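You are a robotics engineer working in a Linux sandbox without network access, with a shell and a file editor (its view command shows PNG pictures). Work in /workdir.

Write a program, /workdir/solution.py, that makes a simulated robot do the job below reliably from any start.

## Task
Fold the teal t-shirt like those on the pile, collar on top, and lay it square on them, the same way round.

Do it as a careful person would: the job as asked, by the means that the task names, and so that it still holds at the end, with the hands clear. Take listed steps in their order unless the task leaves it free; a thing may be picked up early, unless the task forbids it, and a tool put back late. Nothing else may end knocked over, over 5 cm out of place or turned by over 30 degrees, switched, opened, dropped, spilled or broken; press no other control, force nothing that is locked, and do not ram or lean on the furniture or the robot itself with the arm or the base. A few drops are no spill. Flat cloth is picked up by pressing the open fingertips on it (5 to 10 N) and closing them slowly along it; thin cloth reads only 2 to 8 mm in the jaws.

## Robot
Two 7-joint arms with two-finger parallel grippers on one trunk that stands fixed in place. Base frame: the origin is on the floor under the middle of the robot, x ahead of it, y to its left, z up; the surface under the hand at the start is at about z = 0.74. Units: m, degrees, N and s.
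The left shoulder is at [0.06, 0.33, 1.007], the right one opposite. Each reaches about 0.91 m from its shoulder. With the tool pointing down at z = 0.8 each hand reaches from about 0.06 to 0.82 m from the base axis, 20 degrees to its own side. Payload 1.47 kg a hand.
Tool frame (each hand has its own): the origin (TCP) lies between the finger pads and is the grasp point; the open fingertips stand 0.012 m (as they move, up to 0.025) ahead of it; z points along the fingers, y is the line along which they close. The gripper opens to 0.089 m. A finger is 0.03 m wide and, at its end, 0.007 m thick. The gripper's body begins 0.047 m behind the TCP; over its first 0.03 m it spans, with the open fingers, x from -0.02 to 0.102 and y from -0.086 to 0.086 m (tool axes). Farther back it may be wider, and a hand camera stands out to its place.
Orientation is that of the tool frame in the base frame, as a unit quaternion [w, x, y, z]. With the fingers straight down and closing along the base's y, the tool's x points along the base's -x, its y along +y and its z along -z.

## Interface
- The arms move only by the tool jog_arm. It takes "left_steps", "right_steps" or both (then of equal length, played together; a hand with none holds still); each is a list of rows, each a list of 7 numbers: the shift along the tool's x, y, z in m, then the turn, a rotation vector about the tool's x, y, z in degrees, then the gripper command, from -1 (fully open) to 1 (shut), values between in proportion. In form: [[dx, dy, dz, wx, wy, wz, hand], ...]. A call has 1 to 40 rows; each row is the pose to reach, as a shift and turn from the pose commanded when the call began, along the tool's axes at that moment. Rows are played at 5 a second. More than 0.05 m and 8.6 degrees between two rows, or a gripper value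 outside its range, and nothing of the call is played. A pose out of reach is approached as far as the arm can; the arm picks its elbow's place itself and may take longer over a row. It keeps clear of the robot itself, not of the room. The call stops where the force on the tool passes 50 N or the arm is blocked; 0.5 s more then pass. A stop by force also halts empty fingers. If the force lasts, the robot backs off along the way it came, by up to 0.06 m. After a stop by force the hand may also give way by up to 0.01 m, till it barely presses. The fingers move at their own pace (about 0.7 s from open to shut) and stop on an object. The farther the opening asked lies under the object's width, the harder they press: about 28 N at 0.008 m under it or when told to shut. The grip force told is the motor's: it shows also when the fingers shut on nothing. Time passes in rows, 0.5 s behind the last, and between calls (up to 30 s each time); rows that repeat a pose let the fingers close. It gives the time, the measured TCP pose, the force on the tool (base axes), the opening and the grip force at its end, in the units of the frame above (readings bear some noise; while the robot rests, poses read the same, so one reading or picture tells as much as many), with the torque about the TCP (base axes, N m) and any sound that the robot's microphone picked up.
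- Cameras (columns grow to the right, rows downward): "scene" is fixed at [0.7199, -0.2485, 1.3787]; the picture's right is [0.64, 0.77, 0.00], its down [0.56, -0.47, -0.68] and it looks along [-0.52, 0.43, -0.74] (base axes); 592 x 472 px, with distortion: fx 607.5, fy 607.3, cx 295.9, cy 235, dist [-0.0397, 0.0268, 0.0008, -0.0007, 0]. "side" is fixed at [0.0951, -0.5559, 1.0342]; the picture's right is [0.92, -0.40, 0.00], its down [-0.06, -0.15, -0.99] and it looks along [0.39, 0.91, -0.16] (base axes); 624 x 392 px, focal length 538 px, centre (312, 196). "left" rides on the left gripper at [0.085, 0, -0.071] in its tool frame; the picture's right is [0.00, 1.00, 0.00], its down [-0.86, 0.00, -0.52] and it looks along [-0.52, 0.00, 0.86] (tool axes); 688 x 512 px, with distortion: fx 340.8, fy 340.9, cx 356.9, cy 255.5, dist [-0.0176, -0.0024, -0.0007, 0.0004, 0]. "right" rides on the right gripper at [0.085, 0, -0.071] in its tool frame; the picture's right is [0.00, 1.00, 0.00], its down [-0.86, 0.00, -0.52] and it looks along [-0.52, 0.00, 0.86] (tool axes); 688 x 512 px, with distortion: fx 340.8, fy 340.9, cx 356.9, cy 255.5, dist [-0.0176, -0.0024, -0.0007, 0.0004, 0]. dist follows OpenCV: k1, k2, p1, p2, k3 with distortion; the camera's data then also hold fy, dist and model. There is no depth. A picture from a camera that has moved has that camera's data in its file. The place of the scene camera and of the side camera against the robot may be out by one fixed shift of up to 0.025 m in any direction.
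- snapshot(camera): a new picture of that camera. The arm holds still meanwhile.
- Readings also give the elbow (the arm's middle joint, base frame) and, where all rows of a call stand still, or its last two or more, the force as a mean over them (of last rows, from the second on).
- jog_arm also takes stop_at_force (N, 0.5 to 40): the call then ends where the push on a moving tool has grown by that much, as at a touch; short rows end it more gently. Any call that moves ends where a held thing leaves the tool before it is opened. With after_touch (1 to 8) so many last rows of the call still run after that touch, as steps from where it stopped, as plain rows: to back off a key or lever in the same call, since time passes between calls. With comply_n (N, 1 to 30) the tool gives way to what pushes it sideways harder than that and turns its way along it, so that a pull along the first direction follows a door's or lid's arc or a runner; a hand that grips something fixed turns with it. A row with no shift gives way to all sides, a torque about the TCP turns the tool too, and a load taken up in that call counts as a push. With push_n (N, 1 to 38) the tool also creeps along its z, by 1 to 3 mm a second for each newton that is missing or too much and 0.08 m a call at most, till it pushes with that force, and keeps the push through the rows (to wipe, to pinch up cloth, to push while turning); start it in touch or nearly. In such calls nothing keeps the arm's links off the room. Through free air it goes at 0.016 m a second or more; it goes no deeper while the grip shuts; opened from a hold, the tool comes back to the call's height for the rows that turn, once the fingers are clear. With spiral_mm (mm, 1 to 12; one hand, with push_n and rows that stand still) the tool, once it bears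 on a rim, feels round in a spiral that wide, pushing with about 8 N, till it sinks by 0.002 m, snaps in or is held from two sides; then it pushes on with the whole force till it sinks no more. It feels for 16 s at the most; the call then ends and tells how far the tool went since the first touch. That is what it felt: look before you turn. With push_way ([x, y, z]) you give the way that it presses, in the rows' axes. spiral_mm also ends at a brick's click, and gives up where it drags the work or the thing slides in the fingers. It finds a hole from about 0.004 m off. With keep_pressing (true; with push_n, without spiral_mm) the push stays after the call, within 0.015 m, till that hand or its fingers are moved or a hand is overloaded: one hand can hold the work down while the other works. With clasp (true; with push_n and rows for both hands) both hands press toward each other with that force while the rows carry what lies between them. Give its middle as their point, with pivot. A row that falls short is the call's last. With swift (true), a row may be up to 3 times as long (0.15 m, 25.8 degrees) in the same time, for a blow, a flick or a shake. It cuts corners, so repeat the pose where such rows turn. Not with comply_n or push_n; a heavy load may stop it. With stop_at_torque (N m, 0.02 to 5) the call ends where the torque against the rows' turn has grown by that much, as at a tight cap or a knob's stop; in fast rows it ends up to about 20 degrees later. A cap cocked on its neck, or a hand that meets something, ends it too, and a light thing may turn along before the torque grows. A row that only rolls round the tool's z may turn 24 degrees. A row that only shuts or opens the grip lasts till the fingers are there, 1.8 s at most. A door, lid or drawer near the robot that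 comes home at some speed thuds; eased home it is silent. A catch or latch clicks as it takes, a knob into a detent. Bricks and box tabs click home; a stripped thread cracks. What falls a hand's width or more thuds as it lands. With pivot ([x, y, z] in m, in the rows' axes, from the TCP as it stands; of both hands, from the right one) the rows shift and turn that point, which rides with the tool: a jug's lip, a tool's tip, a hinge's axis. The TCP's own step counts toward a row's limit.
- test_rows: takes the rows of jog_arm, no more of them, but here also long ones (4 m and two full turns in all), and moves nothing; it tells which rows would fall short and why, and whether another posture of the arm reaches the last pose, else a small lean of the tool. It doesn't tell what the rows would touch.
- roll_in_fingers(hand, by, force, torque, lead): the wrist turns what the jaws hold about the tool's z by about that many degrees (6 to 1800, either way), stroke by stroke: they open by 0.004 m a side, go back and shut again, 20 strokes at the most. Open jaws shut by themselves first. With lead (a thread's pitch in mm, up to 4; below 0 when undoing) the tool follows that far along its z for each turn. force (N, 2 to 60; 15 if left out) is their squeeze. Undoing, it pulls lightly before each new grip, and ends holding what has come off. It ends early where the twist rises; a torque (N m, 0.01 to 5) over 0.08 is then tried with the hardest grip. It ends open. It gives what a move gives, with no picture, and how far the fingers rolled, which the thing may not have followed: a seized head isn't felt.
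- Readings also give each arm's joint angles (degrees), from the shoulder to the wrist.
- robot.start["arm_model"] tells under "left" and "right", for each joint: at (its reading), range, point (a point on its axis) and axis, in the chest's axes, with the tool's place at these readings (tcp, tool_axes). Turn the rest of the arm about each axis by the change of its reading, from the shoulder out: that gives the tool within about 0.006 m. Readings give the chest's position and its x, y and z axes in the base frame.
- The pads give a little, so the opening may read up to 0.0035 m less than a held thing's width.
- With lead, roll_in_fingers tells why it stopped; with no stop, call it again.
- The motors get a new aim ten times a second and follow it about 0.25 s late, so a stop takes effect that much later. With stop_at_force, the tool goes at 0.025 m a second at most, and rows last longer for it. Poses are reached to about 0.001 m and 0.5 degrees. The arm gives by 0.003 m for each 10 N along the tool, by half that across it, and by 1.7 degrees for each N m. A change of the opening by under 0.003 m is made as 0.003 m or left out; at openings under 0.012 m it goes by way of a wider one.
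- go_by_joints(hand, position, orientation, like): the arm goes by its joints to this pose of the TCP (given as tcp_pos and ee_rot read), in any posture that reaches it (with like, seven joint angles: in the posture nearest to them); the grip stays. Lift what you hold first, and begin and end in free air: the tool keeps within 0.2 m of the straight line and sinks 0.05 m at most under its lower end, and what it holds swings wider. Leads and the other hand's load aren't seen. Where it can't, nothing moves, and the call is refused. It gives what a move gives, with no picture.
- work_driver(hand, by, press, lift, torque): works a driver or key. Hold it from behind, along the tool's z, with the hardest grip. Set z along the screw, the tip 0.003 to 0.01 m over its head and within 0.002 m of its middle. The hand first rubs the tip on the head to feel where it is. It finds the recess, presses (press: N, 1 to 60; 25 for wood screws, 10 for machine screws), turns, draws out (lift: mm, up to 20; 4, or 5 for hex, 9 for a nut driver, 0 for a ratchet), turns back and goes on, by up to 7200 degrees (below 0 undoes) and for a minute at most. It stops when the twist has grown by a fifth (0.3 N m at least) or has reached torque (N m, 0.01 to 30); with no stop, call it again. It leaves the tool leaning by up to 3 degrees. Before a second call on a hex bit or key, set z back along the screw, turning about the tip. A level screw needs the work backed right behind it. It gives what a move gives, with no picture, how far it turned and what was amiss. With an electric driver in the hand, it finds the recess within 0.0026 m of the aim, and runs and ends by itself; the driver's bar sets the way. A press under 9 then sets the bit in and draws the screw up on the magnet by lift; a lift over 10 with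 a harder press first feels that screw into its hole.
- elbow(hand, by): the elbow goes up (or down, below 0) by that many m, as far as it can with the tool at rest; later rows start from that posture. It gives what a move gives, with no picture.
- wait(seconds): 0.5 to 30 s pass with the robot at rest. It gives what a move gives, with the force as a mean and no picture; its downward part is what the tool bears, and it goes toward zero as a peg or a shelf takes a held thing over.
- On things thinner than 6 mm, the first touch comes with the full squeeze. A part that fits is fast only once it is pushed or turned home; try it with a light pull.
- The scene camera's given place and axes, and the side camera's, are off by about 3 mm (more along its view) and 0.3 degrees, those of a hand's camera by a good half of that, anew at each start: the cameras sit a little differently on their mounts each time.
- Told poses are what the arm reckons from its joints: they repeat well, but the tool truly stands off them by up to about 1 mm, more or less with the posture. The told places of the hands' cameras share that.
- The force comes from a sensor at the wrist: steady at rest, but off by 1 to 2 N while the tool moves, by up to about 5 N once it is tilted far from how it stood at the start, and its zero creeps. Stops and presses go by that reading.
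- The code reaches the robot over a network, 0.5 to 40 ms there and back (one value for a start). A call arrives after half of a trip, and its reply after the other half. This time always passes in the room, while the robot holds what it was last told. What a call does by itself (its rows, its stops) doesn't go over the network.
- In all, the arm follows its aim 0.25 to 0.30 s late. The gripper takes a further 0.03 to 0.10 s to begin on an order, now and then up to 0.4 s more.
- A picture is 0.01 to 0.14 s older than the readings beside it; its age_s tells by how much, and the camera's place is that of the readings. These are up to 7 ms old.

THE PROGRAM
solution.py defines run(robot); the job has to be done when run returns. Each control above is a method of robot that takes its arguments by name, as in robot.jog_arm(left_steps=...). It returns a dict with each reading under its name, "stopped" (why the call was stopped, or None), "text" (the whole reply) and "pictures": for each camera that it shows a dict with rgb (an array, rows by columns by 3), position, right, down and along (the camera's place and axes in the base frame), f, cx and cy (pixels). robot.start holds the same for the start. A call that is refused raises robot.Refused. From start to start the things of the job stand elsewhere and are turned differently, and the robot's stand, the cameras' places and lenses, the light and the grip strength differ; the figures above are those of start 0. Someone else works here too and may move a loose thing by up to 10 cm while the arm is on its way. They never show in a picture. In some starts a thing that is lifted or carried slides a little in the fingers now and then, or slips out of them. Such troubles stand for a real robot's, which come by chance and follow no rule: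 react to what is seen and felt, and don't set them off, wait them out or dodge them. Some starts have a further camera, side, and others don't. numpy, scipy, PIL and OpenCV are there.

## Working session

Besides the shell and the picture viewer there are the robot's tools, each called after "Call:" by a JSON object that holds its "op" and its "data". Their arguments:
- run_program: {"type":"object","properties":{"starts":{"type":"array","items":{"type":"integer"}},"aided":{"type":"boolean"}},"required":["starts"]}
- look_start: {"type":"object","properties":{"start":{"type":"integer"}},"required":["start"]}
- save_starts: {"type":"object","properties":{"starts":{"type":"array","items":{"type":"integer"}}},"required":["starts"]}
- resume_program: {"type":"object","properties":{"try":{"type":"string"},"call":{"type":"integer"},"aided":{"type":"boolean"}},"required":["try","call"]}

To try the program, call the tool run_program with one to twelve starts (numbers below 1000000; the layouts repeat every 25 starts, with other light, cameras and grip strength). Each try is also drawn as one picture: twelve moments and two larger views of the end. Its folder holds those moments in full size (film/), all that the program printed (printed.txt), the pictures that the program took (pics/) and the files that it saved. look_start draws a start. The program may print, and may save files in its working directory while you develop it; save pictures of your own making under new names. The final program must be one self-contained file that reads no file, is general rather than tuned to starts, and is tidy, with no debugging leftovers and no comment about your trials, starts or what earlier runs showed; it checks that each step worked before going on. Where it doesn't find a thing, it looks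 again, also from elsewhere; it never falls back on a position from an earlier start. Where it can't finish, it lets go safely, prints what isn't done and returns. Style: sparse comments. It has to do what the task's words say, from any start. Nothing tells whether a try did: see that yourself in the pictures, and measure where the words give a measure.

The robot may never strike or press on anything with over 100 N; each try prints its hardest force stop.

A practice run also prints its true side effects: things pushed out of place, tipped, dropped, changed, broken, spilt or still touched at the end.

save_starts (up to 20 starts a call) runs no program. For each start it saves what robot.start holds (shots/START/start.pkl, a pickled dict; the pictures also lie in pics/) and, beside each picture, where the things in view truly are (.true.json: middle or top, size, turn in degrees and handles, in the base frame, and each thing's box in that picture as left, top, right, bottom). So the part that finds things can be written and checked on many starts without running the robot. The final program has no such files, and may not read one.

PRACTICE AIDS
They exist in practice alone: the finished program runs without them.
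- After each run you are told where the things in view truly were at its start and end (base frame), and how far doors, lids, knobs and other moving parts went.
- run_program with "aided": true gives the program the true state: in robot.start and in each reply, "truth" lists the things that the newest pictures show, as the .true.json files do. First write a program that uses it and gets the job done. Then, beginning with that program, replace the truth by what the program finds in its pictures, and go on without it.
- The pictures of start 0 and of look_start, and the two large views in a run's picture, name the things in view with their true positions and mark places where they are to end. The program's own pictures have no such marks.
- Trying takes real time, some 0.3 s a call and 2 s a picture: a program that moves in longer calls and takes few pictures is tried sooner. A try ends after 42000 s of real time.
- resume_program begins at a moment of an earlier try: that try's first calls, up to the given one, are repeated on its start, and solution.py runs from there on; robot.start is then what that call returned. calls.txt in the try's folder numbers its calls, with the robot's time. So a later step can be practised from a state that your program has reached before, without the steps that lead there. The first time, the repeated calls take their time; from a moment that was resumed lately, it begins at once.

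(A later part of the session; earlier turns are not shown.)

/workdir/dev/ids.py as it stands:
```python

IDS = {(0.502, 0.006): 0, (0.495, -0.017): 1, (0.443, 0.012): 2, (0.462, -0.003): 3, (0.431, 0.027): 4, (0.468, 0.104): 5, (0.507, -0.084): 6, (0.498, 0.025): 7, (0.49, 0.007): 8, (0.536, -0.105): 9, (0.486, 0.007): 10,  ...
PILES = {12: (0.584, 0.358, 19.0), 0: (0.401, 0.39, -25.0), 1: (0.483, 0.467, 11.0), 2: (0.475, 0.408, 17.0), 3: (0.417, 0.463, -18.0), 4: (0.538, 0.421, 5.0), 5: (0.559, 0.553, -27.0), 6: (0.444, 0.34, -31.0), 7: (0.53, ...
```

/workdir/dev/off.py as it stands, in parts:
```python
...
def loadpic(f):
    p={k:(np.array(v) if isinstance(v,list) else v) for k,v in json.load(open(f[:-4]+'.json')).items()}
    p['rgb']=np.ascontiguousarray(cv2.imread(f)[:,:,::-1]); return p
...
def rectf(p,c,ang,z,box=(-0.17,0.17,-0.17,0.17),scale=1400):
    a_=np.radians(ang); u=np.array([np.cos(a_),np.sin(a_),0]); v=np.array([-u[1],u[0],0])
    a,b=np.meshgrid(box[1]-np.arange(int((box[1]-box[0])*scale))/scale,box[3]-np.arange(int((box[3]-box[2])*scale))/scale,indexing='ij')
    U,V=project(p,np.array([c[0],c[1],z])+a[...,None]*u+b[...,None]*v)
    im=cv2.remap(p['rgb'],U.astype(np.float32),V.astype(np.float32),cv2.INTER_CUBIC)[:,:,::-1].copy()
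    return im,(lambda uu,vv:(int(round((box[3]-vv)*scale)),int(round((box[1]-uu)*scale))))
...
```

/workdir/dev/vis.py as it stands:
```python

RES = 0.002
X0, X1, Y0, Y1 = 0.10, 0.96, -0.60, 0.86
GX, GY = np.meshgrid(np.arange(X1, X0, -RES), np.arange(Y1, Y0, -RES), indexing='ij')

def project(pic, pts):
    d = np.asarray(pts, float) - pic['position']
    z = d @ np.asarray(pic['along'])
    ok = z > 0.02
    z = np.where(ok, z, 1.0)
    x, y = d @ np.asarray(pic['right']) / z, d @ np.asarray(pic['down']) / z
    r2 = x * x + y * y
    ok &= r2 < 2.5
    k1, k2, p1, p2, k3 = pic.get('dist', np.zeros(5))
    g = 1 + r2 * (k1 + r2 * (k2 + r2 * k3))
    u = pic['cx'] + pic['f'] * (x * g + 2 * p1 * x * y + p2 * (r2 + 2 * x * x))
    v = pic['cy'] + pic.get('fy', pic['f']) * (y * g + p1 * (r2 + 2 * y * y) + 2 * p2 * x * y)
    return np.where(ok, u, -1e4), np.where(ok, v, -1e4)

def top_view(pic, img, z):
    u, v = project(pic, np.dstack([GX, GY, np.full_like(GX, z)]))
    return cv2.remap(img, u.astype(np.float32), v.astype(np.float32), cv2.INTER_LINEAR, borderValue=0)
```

View /workdir/my/fin.png

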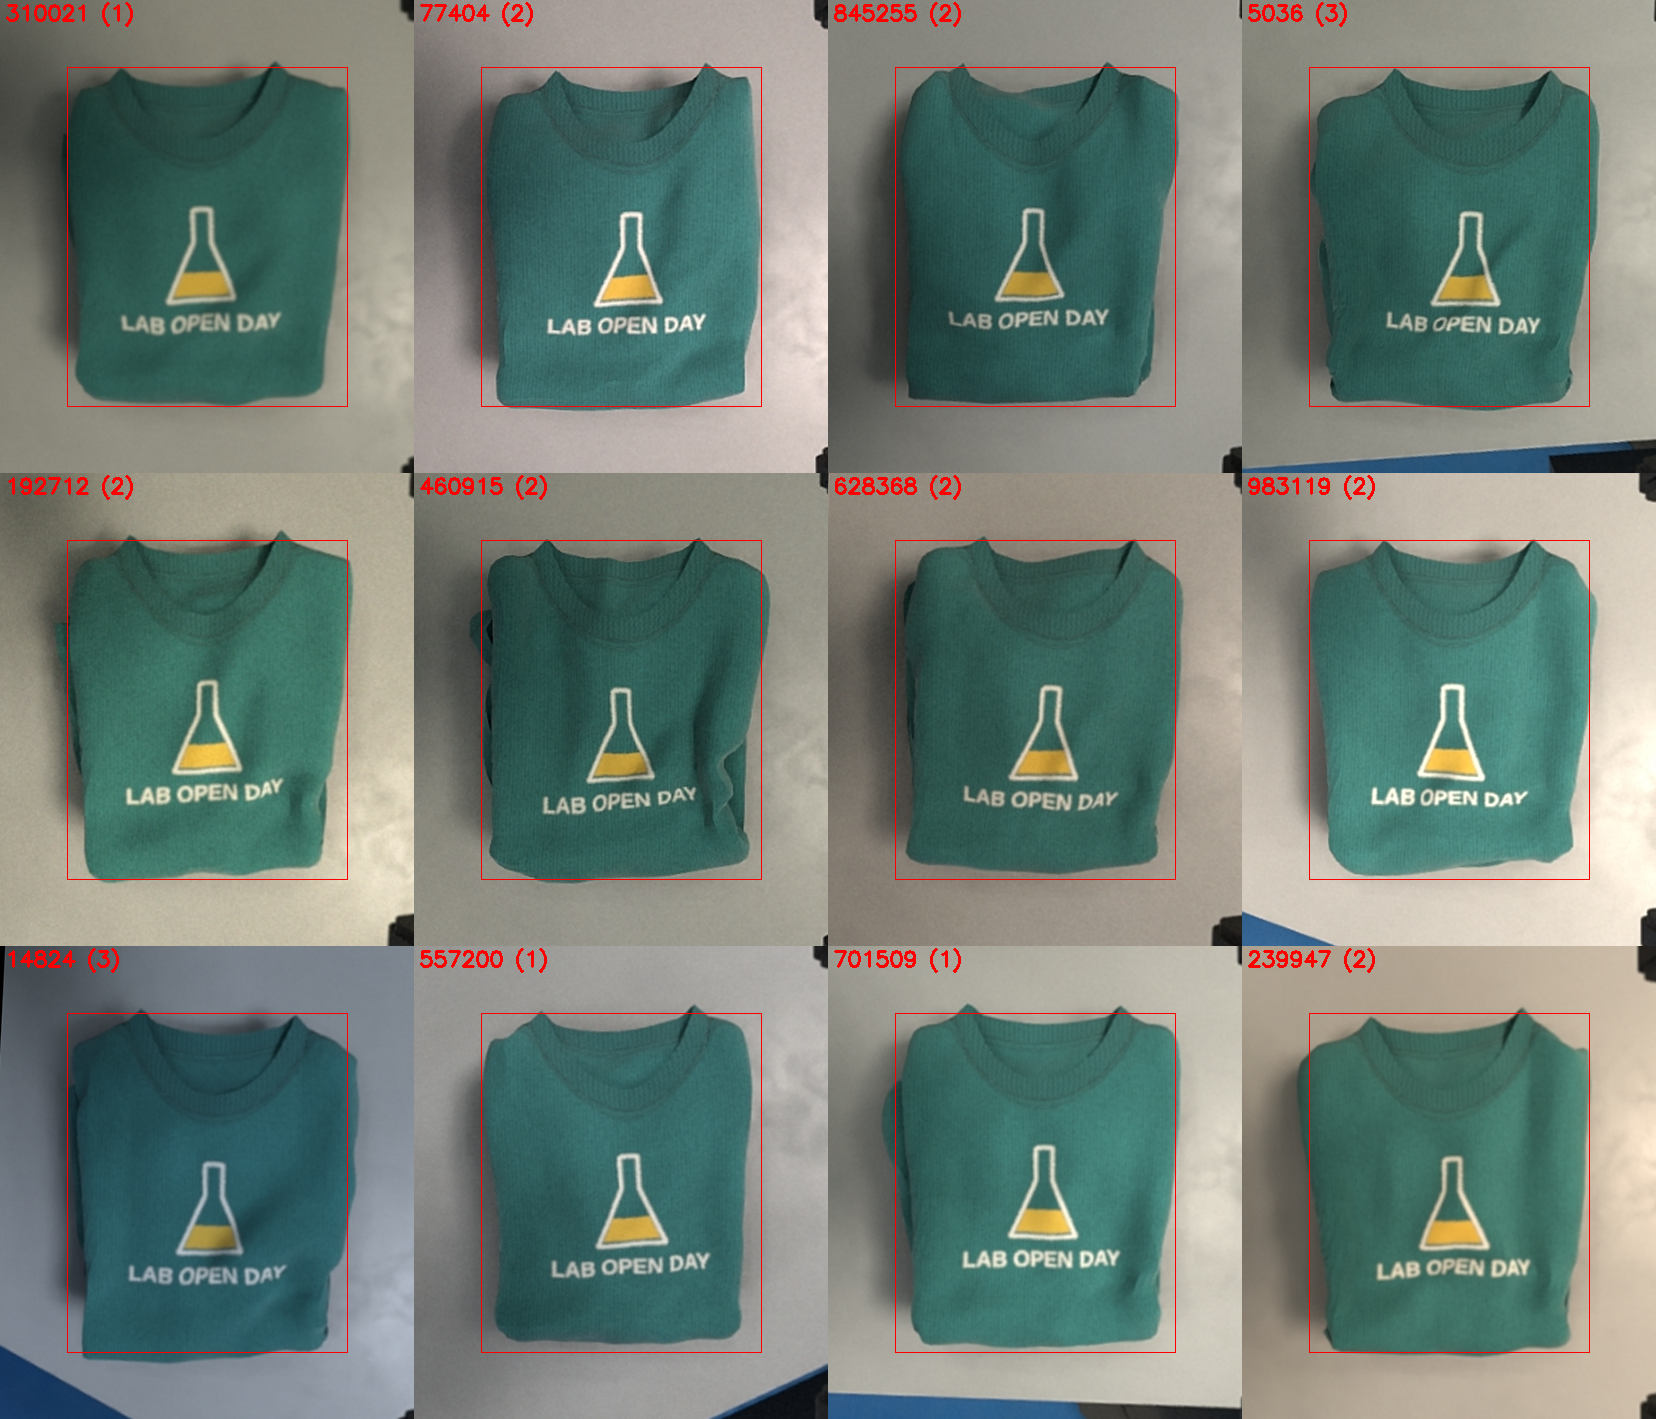

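```bash
cd /workdir; ls runs/020_start460915/pics | grep png | tr '\n' ' '; cat > /tmp/b.py <<'E'
exec(open('/workdir/dev/off.py').read()); exec(open('/workdir/dev/ids.py').read())
d='/workdir/runs/020_start460915/pics/'; L=sorted(glob.glob(d+'*_left.png')); R=sorted(glob.glob(d+'*_right.png'))
px,py,pa=PILES[15]
a=rectf(loadpic(R[-3]),(0.482,0.0),-90,0.75,(-0.24,0.26,-0.14,0.14),800)[0]
b=cv2.resize(cv2.imread(R[-1]),(537,400))
c=rectf(loadpic(L[-2]),(px,py),pa,0.796,(-0.16,0.16,-0.14,0.14),1251)[0]
cv2.imwrite('/workdir/my/b.png',np.hstack([a[:399],b[:399],c[:399]]))
E
python3 /tmp/b.py
```

```text
000_left.png 000_right.png 000_scene.png 000_side.png 002_left.png 003_right.png 009_left.png 010_right.png 019_left.png 020_right.png 024_left.png 025_right.png 031_left.png 032_right.png 035_left.png 037_left.png 044_left.png 045_right.png 052_left.png 053_right.png 060_left.png 066_left.png 
```

View /workdir/my/b.png

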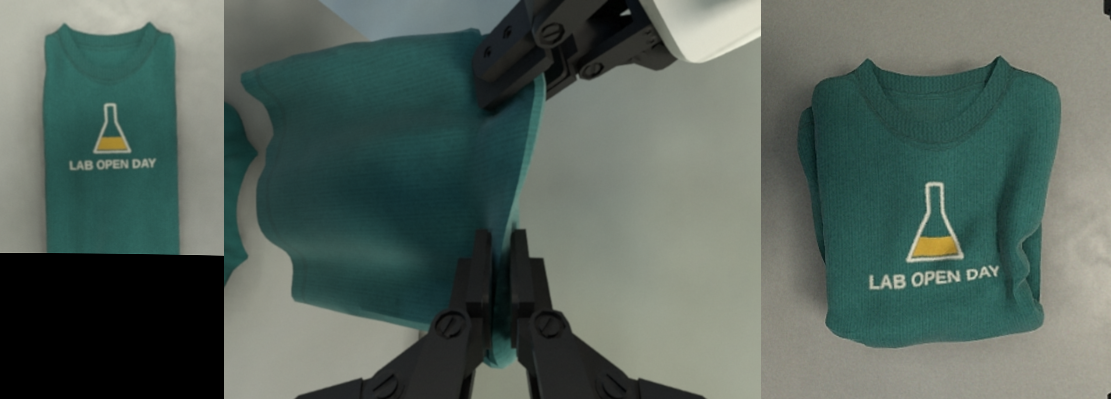

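```bash
cd /workdir; for s in 0 2 7 21 3 9 6 10 13 4 8 14; do echo -n "$s: "; grep 'truth end ' runs/016_start$s/log.txt | grep -o '"top_z": [0-9.]*' | tr '\n' ' '; done; echo; cmp solution.py dev/final.py && echo same
```

```text
0: "top_z": 0.818 2: "top_z": 0.82 7: "top_z": 0.822 21: "top_z": 0.817 3: "top_z": 0.821 9: "top_z": 0.817 6: "top_z": 0.815 10: "top_z": 0.817 13: "top_z": 0.817 4: "top_z": 0.813 8: "top_z": 0.818 14: "top_z": 0.817 
same
```

Call:
{"op": "run_program", "data": {"starts": [88801,403127,916453,27581,664232,150908,772360,538188,291041,845967,60270,379498]}}

```text
start 88801: the program ran to its end; ended at 123 s after 62 calls; force stops 0; side effects: none; picture: runs/021_start88801/film.png
truly, at the start (base frame, m): teal t-shirt middle [0.495, -0.017, 0.742], its own corners (two of the hem, then the upper outer ends) [[0.257, 0.141, 0.742], [0.27, -0.192, 0.742], [0.619, -0.265, 0.742], [0.599, 0.239, 0.743]], the middle of its top edge [0.698, -0.009, 0.742], 100% lying open; steriliser tin middle [0.413, -0.405, 0.765], turned -90.0 degrees; folded teal t-shirt middle [0.483, 0.467, 0.771], turned -79.0 degrees; folded teal t-shirt middle [0.482, 0.477, 0.75], turned -81.0 degrees
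truly, at the end (base frame, m): teal t-shirt middle [0.469, 0.471, 0.795], its own corners (two of the hem, then the upper outer ends) [[0.542, 0.517, 0.795], [0.563, 0.472, 0.787], [0.514, 0.481, 0.788], [0.534, 0.442, 0.803]], the middle of its top edge [0.578, 0.501, 0.783], 27% lying open; folded teal t-shirt middle [0.477, 0.469, 0.771], turned -75.0 degrees; folded teal t-shirt middle [0.476, 0.474, 0.75], turned -76.0 degrees; steriliser tin middle [0.413, -0.405, 0.765], turned -90.0 degrees
The shirt lies folded on the pile.

start 403127: the program ran to its end; ended at 104 s after 52 calls; force stops 0; side effects: none; picture: runs/021_start403127/film.png
truly, at the start (base frame, m): teal t-shirt middle [0.443, 0.012, 0.742], its own corners (two of the hem, then the upper outer ends) [[0.207, 0.171, 0.742], [0.217, -0.162, 0.742], [0.565, -0.237, 0.743], [0.55, 0.268, 0.743]], the middle of its top edge [0.646, 0.018, 0.742], 100% lying open; folded teal t-shirt middle [0.475, 0.408, 0.771], turned -73.0 degrees; folded teal t-shirt middle [0.473, 0.415, 0.75], turned -75.0 degrees; steriliser tin middle [0.413, -0.405, 0.765], turned -90.0 degrees
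truly, at the end (base frame, m): teal t-shirt middle [0.467, 0.407, 0.794], its own corners (two of the hem, then the upper outer ends) [[0.536, 0.463, 0.791], [0.564, 0.409, 0.791], [0.507, 0.463, 0.796], [0.526, 0.378, 0.794]], the middle of its top edge [0.578, 0.446, 0.783], 28% lying open; folded teal t-shirt middle [0.475, 0.408, 0.771], turned -73.0 degrees; folded teal t-shirt middle [0.473, 0.415, 0.75], turned -75.0 degrees; steriliser tin middle [0.413, -0.405, 0.765], turned -90.0 degrees
The shirt lies folded on the pile.

start 916453: the program ran to its end; ended at 101 s after 47 calls; force stops 0; side effects: none; picture: runs/021_start916453/film.png
truly, at the start (base frame, m): teal t-shirt middle [0.462, -0.003, 0.742], its own corners (two of the hem, then the upper outer ends) [[0.225, 0.155, 0.742], [0.237, -0.178, 0.742], [0.586, -0.251, 0.743], [0.565, 0.252, 0.743]], the middle of its top edge [0.665, 0.005, 0.742], 100% lying open; steriliser tin middle [0.413, -0.405, 0.765], turned -90.0 degrees; folded teal t-shirt middle [0.417, 0.463, 0.771], turned -108.0 degrees; folded teal t-shirt middle [0.415, 0.468, 0.75], turned -111.0 degrees
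truly, at the end (base frame, m): teal t-shirt middle [0.409, 0.469, 0.796], its own corners (two of the hem, then the upper outer ends) [[0.5, 0.468, 0.793], [0.484, 0.419, 0.791], [0.479, 0.507, 0.792], [0.433, 0.424, 0.803]], the middle of its top edge [0.519, 0.437, 0.783], 26% lying open; folded teal t-shirt middle [0.417, 0.463, 0.771], turned -108.0 degrees; folded teal t-shirt middle [0.415, 0.468, 0.75], turned -111.0 degrees; steriliser tin middle [0.413, -0.405, 0.765], turned -90.0 degrees
The shirt lies folded on the pile.

start 27581: the program ran to its end; ended at 93 s after 47 calls; force stops 0; side effects: none; picture: runs/021_start27581/film.png
truly, at the start (base frame, m): teal t-shirt middle [0.507, -0.084, 0.742], its own corners (two of the hem, then the upper outer ends) [[0.271, 0.075, 0.742], [0.281, -0.258, 0.742], [0.629, -0.333, 0.743], [0.613, 0.172, 0.743]], the middle of its top edge [0.71, -0.078, 0.742], 100% lying open; steriliser tin middle [0.413, -0.505, 0.765], turned -90.0 degrees; folded teal t-shirt middle [0.444, 0.34, 0.771], turned -121.0 degrees; folded teal t-shirt middle [0.442, 0.348, 0.75], turned -123.0 degrees
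truly, at the end (base frame, m): teal t-shirt middle [0.436, 0.34, 0.799], its own corners (two of the hem, then the upper outer ends) [[0.521, 0.31, 0.792], [0.505, 0.259, 0.787], [0.478, 0.309, 0.796], [0.444, 0.292, 0.804]], the middle of its top edge [0.525, 0.283, 0.783], 25% lying open; folded teal t-shirt middle [0.444, 0.34, 0.771], turned -121.0 degrees; folded teal t-shirt middle [0.442, 0.348, 0.75], turned -123.0 degrees; steriliser tin middle [0.413, -0.505, 0.765], turned -90.0 degrees
The shirt lies folded on the pile.

start 664232: the program ran to its end; ended at 100 s after 48 calls; force stops 0; side effects: none; picture: runs/021_start664232/film.png
truly, at the start (base frame, m): teal t-shirt middle [0.498, 0.025, 0.742], its own corners (two of the hem, then the upper outer ends) [[0.28, 0.209, 0.742], [0.254, -0.123, 0.742], [0.593, -0.235, 0.743], [0.632, 0.268, 0.743]], the middle of its top edge [0.7, 0.01, 0.742], 100% lying open; folded teal t-shirt middle [0.53, 0.422, 0.771], turned -104.0 degrees; folded teal t-shirt middle [0.528, 0.424, 0.75], turned -106.0 degrees; steriliser tin middle [0.413, -0.405, 0.765], turned -90.0 degrees
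truly, at the end (base frame, m): teal t-shirt middle [0.518, 0.422, 0.796], its own corners (two of the hem, then the upper outer ends) [[0.595, 0.422, 0.798], [0.613, 0.369, 0.786], [0.564, 0.414, 0.793], [0.548, 0.37, 0.796]], the middle of its top edge [0.624, 0.397, 0.783], 26% lying open; steriliser tin middle [0.413, -0.405, 0.765], turned -90.0 degrees
The shirt lies folded on the pile.

start 150908: the program ran to its end; ended at 103 s after 52 calls; force stops 0; side effects: none; picture: runs/021_start150908/film.png
truly, at the start (base frame, m): teal t-shirt middle [0.49, 0.007, 0.742], its own corners (two of the hem, then the upper outer ends) [[0.29, 0.21, 0.742], [0.234, -0.119, 0.742], [0.56, -0.261, 0.743], [0.645, 0.236, 0.743]], the middle of its top edge [0.69, -0.027, 0.742], 100% lying open; steriliser tin middle [0.413, -0.405, 0.765], turned -90.0 degrees; folded teal t-shirt middle [0.449, 0.454, 0.771], turned -86.0 degrees; folded teal t-shirt middle [0.449, 0.46, 0.75], turned -88.0 degrees
truly, at the end (base frame, m): teal t-shirt middle [0.441, 0.451, 0.797], its own corners (two of the hem, then the upper outer ends) [[0.51, 0.482, 0.801], [0.537, 0.431, 0.786], [0.483, 0.488, 0.794], [0.501, 0.415, 0.809]], the middle of its top edge [0.547, 0.441, 0.783], 26% lying open; folded teal t-shirt middle [0.449, 0.454, 0.771], turned -86.0 degrees; folded teal t-shirt middle [0.449, 0.46, 0.75], turned -88.0 degrees; steriliser tin middle [0.413, -0.405, 0.765], turned -90.0 degrees
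The shirt lies folded on the pile.

start 772360: the program ran to its end; ended at 103 s after 52 calls; force stops 0; side effects: none; picture: runs/021_start772360/film.png
truly, at the start (base frame, m): teal t-shirt middle [0.486, 0.007, 0.742], its own corners (two of the hem, then the upper outer ends) [[0.231, 0.135, 0.742], [0.284, -0.194, 0.742], [0.639, -0.224, 0.743], [0.559, 0.274, 0.743]], the middle of its top edge [0.686, 0.039, 0.742], 100% lying open; folded teal t-shirt middle [0.492, 0.434, 0.771], turned -113.0 degrees; folded teal t-shirt middle [0.491, 0.443, 0.75], turned -116.0 degrees; steriliser tin middle [0.413, -0.405, 0.765], turned -90.0 degrees
truly, at the end (base frame, m): teal t-shirt middle [0.483, 0.435, 0.796], its own corners (two of the hem, then the upper outer ends) [[0.567, 0.436, 0.788], [0.543, 0.36, 0.796], [0.546, 0.452, 0.798], [0.518, 0.373, 0.807]], the middle of its top edge [0.585, 0.391, 0.783], 27% lying open; folded teal t-shirt middle [0.492, 0.434, 0.771], turned -113.0 degrees; folded teal t-shirt middle [0.491, 0.443, 0.75], turned -116.0 degrees; steriliser tin middle [0.413, -0.405, 0.765], turned -90.0 degrees
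The shirt lies folded on the pile.

start 538188: the program ran to its end; ended at 91 s after 47 calls; force stops 0; side effects: none; picture: runs/021_start538188/film.png
truly, at the start (base frame, m): teal t-shirt middle [0.509, -0.03, 0.742], its own corners (two of the hem, then the upper outer ends) [[0.275, 0.132, 0.742], [0.28, -0.2, 0.742], [0.628, -0.28, 0.743], [0.619, 0.224, 0.743]], the middle of its top edge [0.712, -0.027, 0.742], 100% lying open; steriliser tin middle [0.413, -0.405, 0.765], turned -90.0 degrees; folded teal t-shirt middle [0.518, 0.41, 0.771], turned -110.0 degrees
truly, at the end (base frame, m): teal t-shirt middle [0.509, 0.417, 0.796], its own corners (two of the hem, then the upper outer ends) [[0.606, 0.429, 0.794], [0.593, 0.367, 0.793], [0.578, 0.421, 0.787], [0.533, 0.36, 0.804]], the middle of its top edge [0.614, 0.374, 0.784], 27% lying open; folded teal t-shirt middle [0.518, 0.41, 0.771], turned -110.0 degrees; folded teal t-shirt middle [0.516, 0.417, 0.75], turned -112.0 degrees; steriliser tin middle [0.413, -0.405, 0.765], turned -90.0 degrees
The shirt lies folded on the pile.

start 291041: the program ran to its end; ended at 99 s after 47 calls; force stops 0; side effects: none; picture: runs/021_start291041/film.png
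truly, at the start (base frame, m): teal t-shirt middle [0.494, 0.012, 0.742], its own corners (two of the hem, then the upper outer ends) [[0.292, 0.213, 0.742], [0.239, -0.115, 0.742], [0.567, -0.256, 0.743], [0.648, 0.242, 0.743]], the middle of its top edge [0.694, -0.021, 0.742], 100% lying open; steriliser tin middle [0.413, -0.405, 0.765], turned -90.0 degrees; folded teal t-shirt middle [0.508, 0.411, 0.771], turned -98.0 degrees; folded teal t-shirt middle [0.506, 0.409, 0.75], turned -101.0 degrees
truly, at the end (base frame, m): teal t-shirt middle [0.496, 0.41, 0.796], its own corners (two of the hem, then the upper outer ends) [[0.573, 0.426, 0.79], [0.578, 0.381, 0.798], [0.531, 0.43, 0.799], [0.537, 0.361, 0.801]], the middle of its top edge [0.607, 0.386, 0.783], 26% lying open; folded teal t-shirt middle [0.508, 0.411, 0.771], turned -98.0 degrees; folded teal t-shirt middle [0.506, 0.409, 0.75], turned -101.0 degrees; steriliser tin middle [0.413, -0.405, 0.765], turned -90.0 degrees
The shirt lies folded on the pile.

start 845967: the program ran to its end; ended at 90 s after 47 calls; force stops 0; side effects: none; picture: runs/021_start845967/film.png
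truly, at the start (base frame, m): teal t-shirt middle [0.501, -0.014, 0.742], its own corners (two of the hem, then the upper outer ends) [[0.261, 0.14, 0.742], [0.279, -0.192, 0.742], [0.629, -0.26, 0.743], [0.602, 0.244, 0.743]], the middle of its top edge [0.704, -0.003, 0.742], 100% lying open; steriliser tin middle [0.413, -0.405, 0.765], turned -90.0 degrees; folded teal t-shirt middle [0.472, 0.483, 0.771], turned -99.0 degrees; folded teal t-shirt middle [0.47, 0.482, 0.75], turned -102.0 degrees
truly, at the end (base frame, m): teal t-shirt middle [0.46, 0.479, 0.797], its own corners (two of the hem, then the upper outer ends) [[0.551, 0.498, 0.787], [0.56, 0.427, 0.787], [0.504, 0.491, 0.791], [0.489, 0.419, 0.8]], the middle of its top edge [0.561, 0.446, 0.787], 25% lying open; folded teal t-shirt middle [0.472, 0.483, 0.771], turned -99.0 degrees; folded teal t-shirt middle [0.47, 0.482, 0.75], turned -102.0 degrees; steriliser tin middle [0.413, -0.405, 0.765], turned -90.0 degrees
The shirt lies folded on the pile.

start 60270: the program ran to its end; ended at 117 s after 62 calls; force stops 0; side effects: none; picture: runs/021_start60270/film.png
truly, at the start (base frame, m): teal t-shirt middle [0.468, -0.003, 0.742], its own corners (two of the hem, then the upper outer ends) [[0.244, 0.173, 0.742], [0.23, -0.16, 0.742], [0.572, -0.26, 0.743], [0.593, 0.244, 0.743]], the middle of its top edge [0.671, -0.012, 0.742], 100% lying open; steriliser tin middle [0.413, -0.405, 0.765], turned -90.0 degrees; folded teal t-shirt middle [0.556, 0.397, 0.771], turned -71.0 degrees; folded teal t-shirt middle [0.554, 0.403, 0.75], turned -73.0 degrees
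truly, at the end (base frame, m): teal t-shirt middle [0.541, 0.404, 0.796], its own corners (two of the hem, then the upper outer ends) [[0.609, 0.487, 0.786], [0.643, 0.4, 0.789], [0.578, 0.444, 0.787], [0.604, 0.373, 0.805]], the middle of its top edge [0.65, 0.445, 0.783], 28% lying open; folded teal t-shirt middle [0.55, 0.403, 0.771], turned -68.0 degrees; folded teal t-shirt middle [0.548, 0.402, 0.75], turned -69.0 degrees; steriliser tin middle [0.413, -0.405, 0.765], turned -90.0 degrees
The shirt lies folded on the pile.

start 379498: the program ran to its end; ended at 104 s after 52 calls; force stops 0; side effects: none; picture: runs/021_start379498/film.png
truly, at the start (base frame, m): teal t-shirt middle [0.437, -0.004, 0.742], its own corners (two of the hem, then the upper outer ends) [[0.206, 0.163, 0.742], [0.205, -0.17, 0.742], [0.551, -0.257, 0.743], [0.552, 0.248, 0.743]], the middle of its top edge [0.64, -0.005, 0.742], 100% lying open; folded teal t-shirt middle [0.541, 0.367, 0.771], turned -85.0 degrees; folded teal t-shirt middle [0.541, 0.373, 0.75], turned -87.0 degrees; steriliser tin middle [0.413, -0.455, 0.765], turned -90.0 degrees
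truly, at the end (base frame, m): teal t-shirt middle [0.53, 0.365, 0.795], its own corners (two of the hem, then the upper outer ends) [[0.621, 0.416, 0.787], [0.628, 0.344, 0.787], [0.587, 0.41, 0.789], [0.576, 0.32, 0.795]], the middle of its top edge [0.642, 0.378, 0.783], 27% lying open; folded teal t-shirt middle [0.541, 0.367, 0.771], turned -85.0 degrees; folded teal t-shirt middle [0.541, 0.373, 0.75], turned -87.0 degrees; steriliser tin middle [0.413, -0.455, 0.765], turned -90.0 degrees
The shirt lies folded on the pile.
```

```bash
cd /workdir; python3 dev/fin.py 021 88801:0.477,0.469,-75 403127 916453 27581 664232 150908 772360 538188 291041 845967 60270:0.55,0.403,-68 379498; python3 dev/prof.py 021; cmp solution.py runs/021_start88801/solution.py && echo same
```

```text
88801 looks 2 print [([10.0, 1.0], 3.7)] beyond collar/left/fold/right [2, 8, -1, -9] size [230.0, 188.0]
403127 looks 2 print [([9.0, 6.0], 0.5)] beyond collar/left/fold/right [1, 6, 1, -1] size [231.0, 195.0]
916453 looks 1 print [([9.0, 5.0], 3.8)] beyond collar/left/fold/right [3, -3, 0, -6] size [232.0, 180.0]
27581 looks 1 print [([7.0, -7.0], 1.7)] beyond collar/left/fold/right [-3, -9, -6, -3] size [221.0, 178.0]
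664232 looks 1 print [([-1.0, 2.0], -1.2)] beyond collar/left/fold/right [-6, 0, 4, -2] size [227.0, 186.0]
150908 looks 2 print [([7.0, -10.0], -3.0)] beyond collar/left/fold/right [-5, -7, -3, 3] size [220.0, 184.0]
772360 looks 2 print [([6.0, -3.0], 1.6)] beyond collar/left/fold/right [0, 0, 1, 8] size [230.0, 197.0]
538188 looks 1 print [([5.0, -2.0], 0.8)] beyond collar/left/fold/right [-4, 4, 6, 4] size [231.0, 196.0]
291041 looks 1 print [([5.0, -8.0], 2.2)] beyond collar/left/fold/right [-2, -3, 0, 3] size [227.0, 189.0]
845967 looks 1 print [([-1.0, -9.0], -2.6)] beyond collar/left/fold/right [-12, -11, -1, 6] size [216.0, 185.0]
60270 looks 2 print [([14.0, 2.0], 0.5)] beyond collar/left/fold/right [4, 4, -3, -1] size [230.0, 192.0]
379498 looks 2 print [([3.0, -6.0], 6.1)] beyond collar/left/fold/right [-1, 0, 2, 2] size [230.0, 191.0]
widths at u=-90,-50,0,40,80 | max | p2-98 | beyond p | fill
021 mean [166. 169. 179. 187. 184. 189. 171.  10. 869.] min [159. 164. 170. 177. 174. 178. 164.   7. 845.] max [173. 174. 185. 194. 195. 197. 175.  14. 898.]
pile [180. 182. 185. 183. 183. 185. 174.   5. 924.]
same
```

View /workdir/my/fin.png

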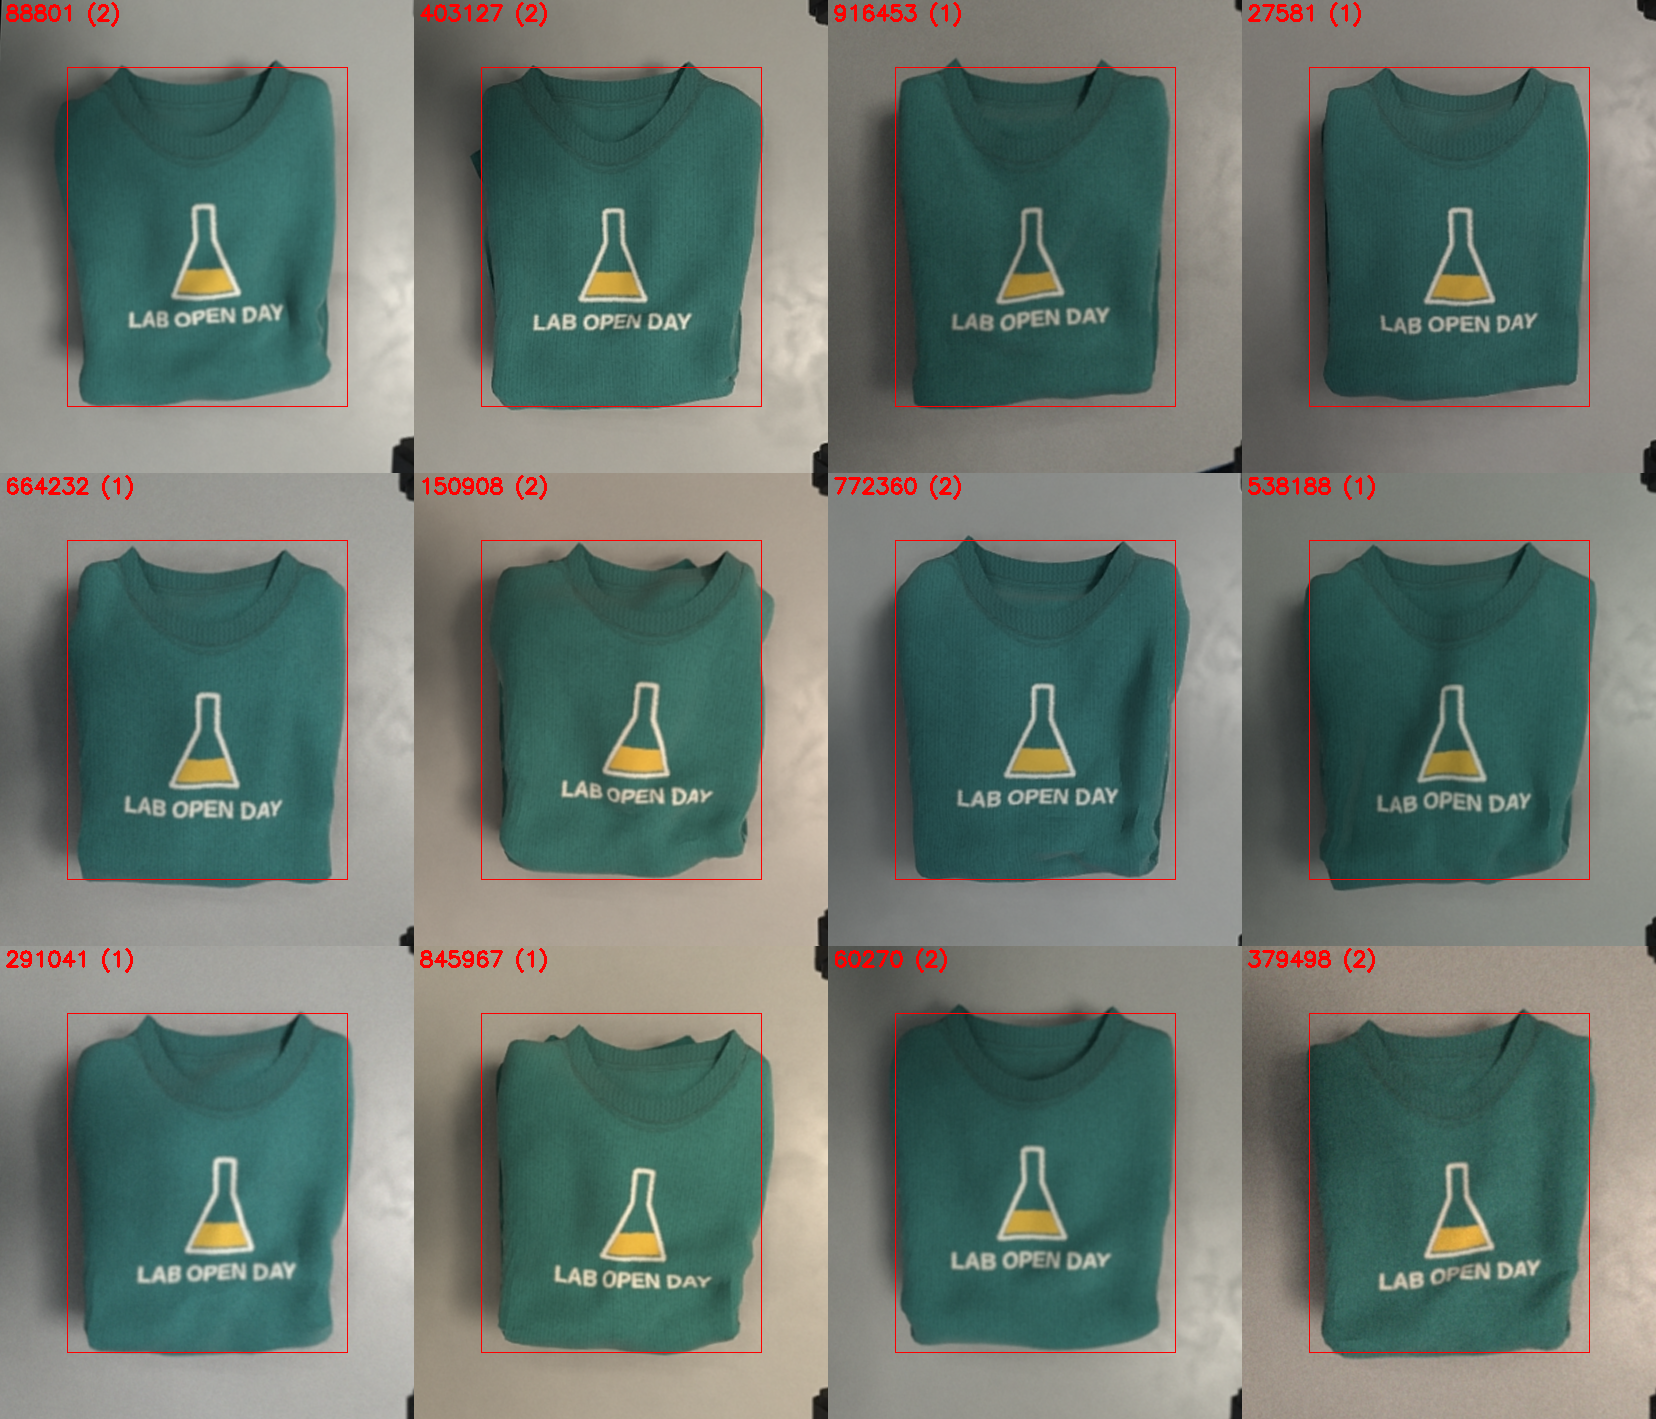

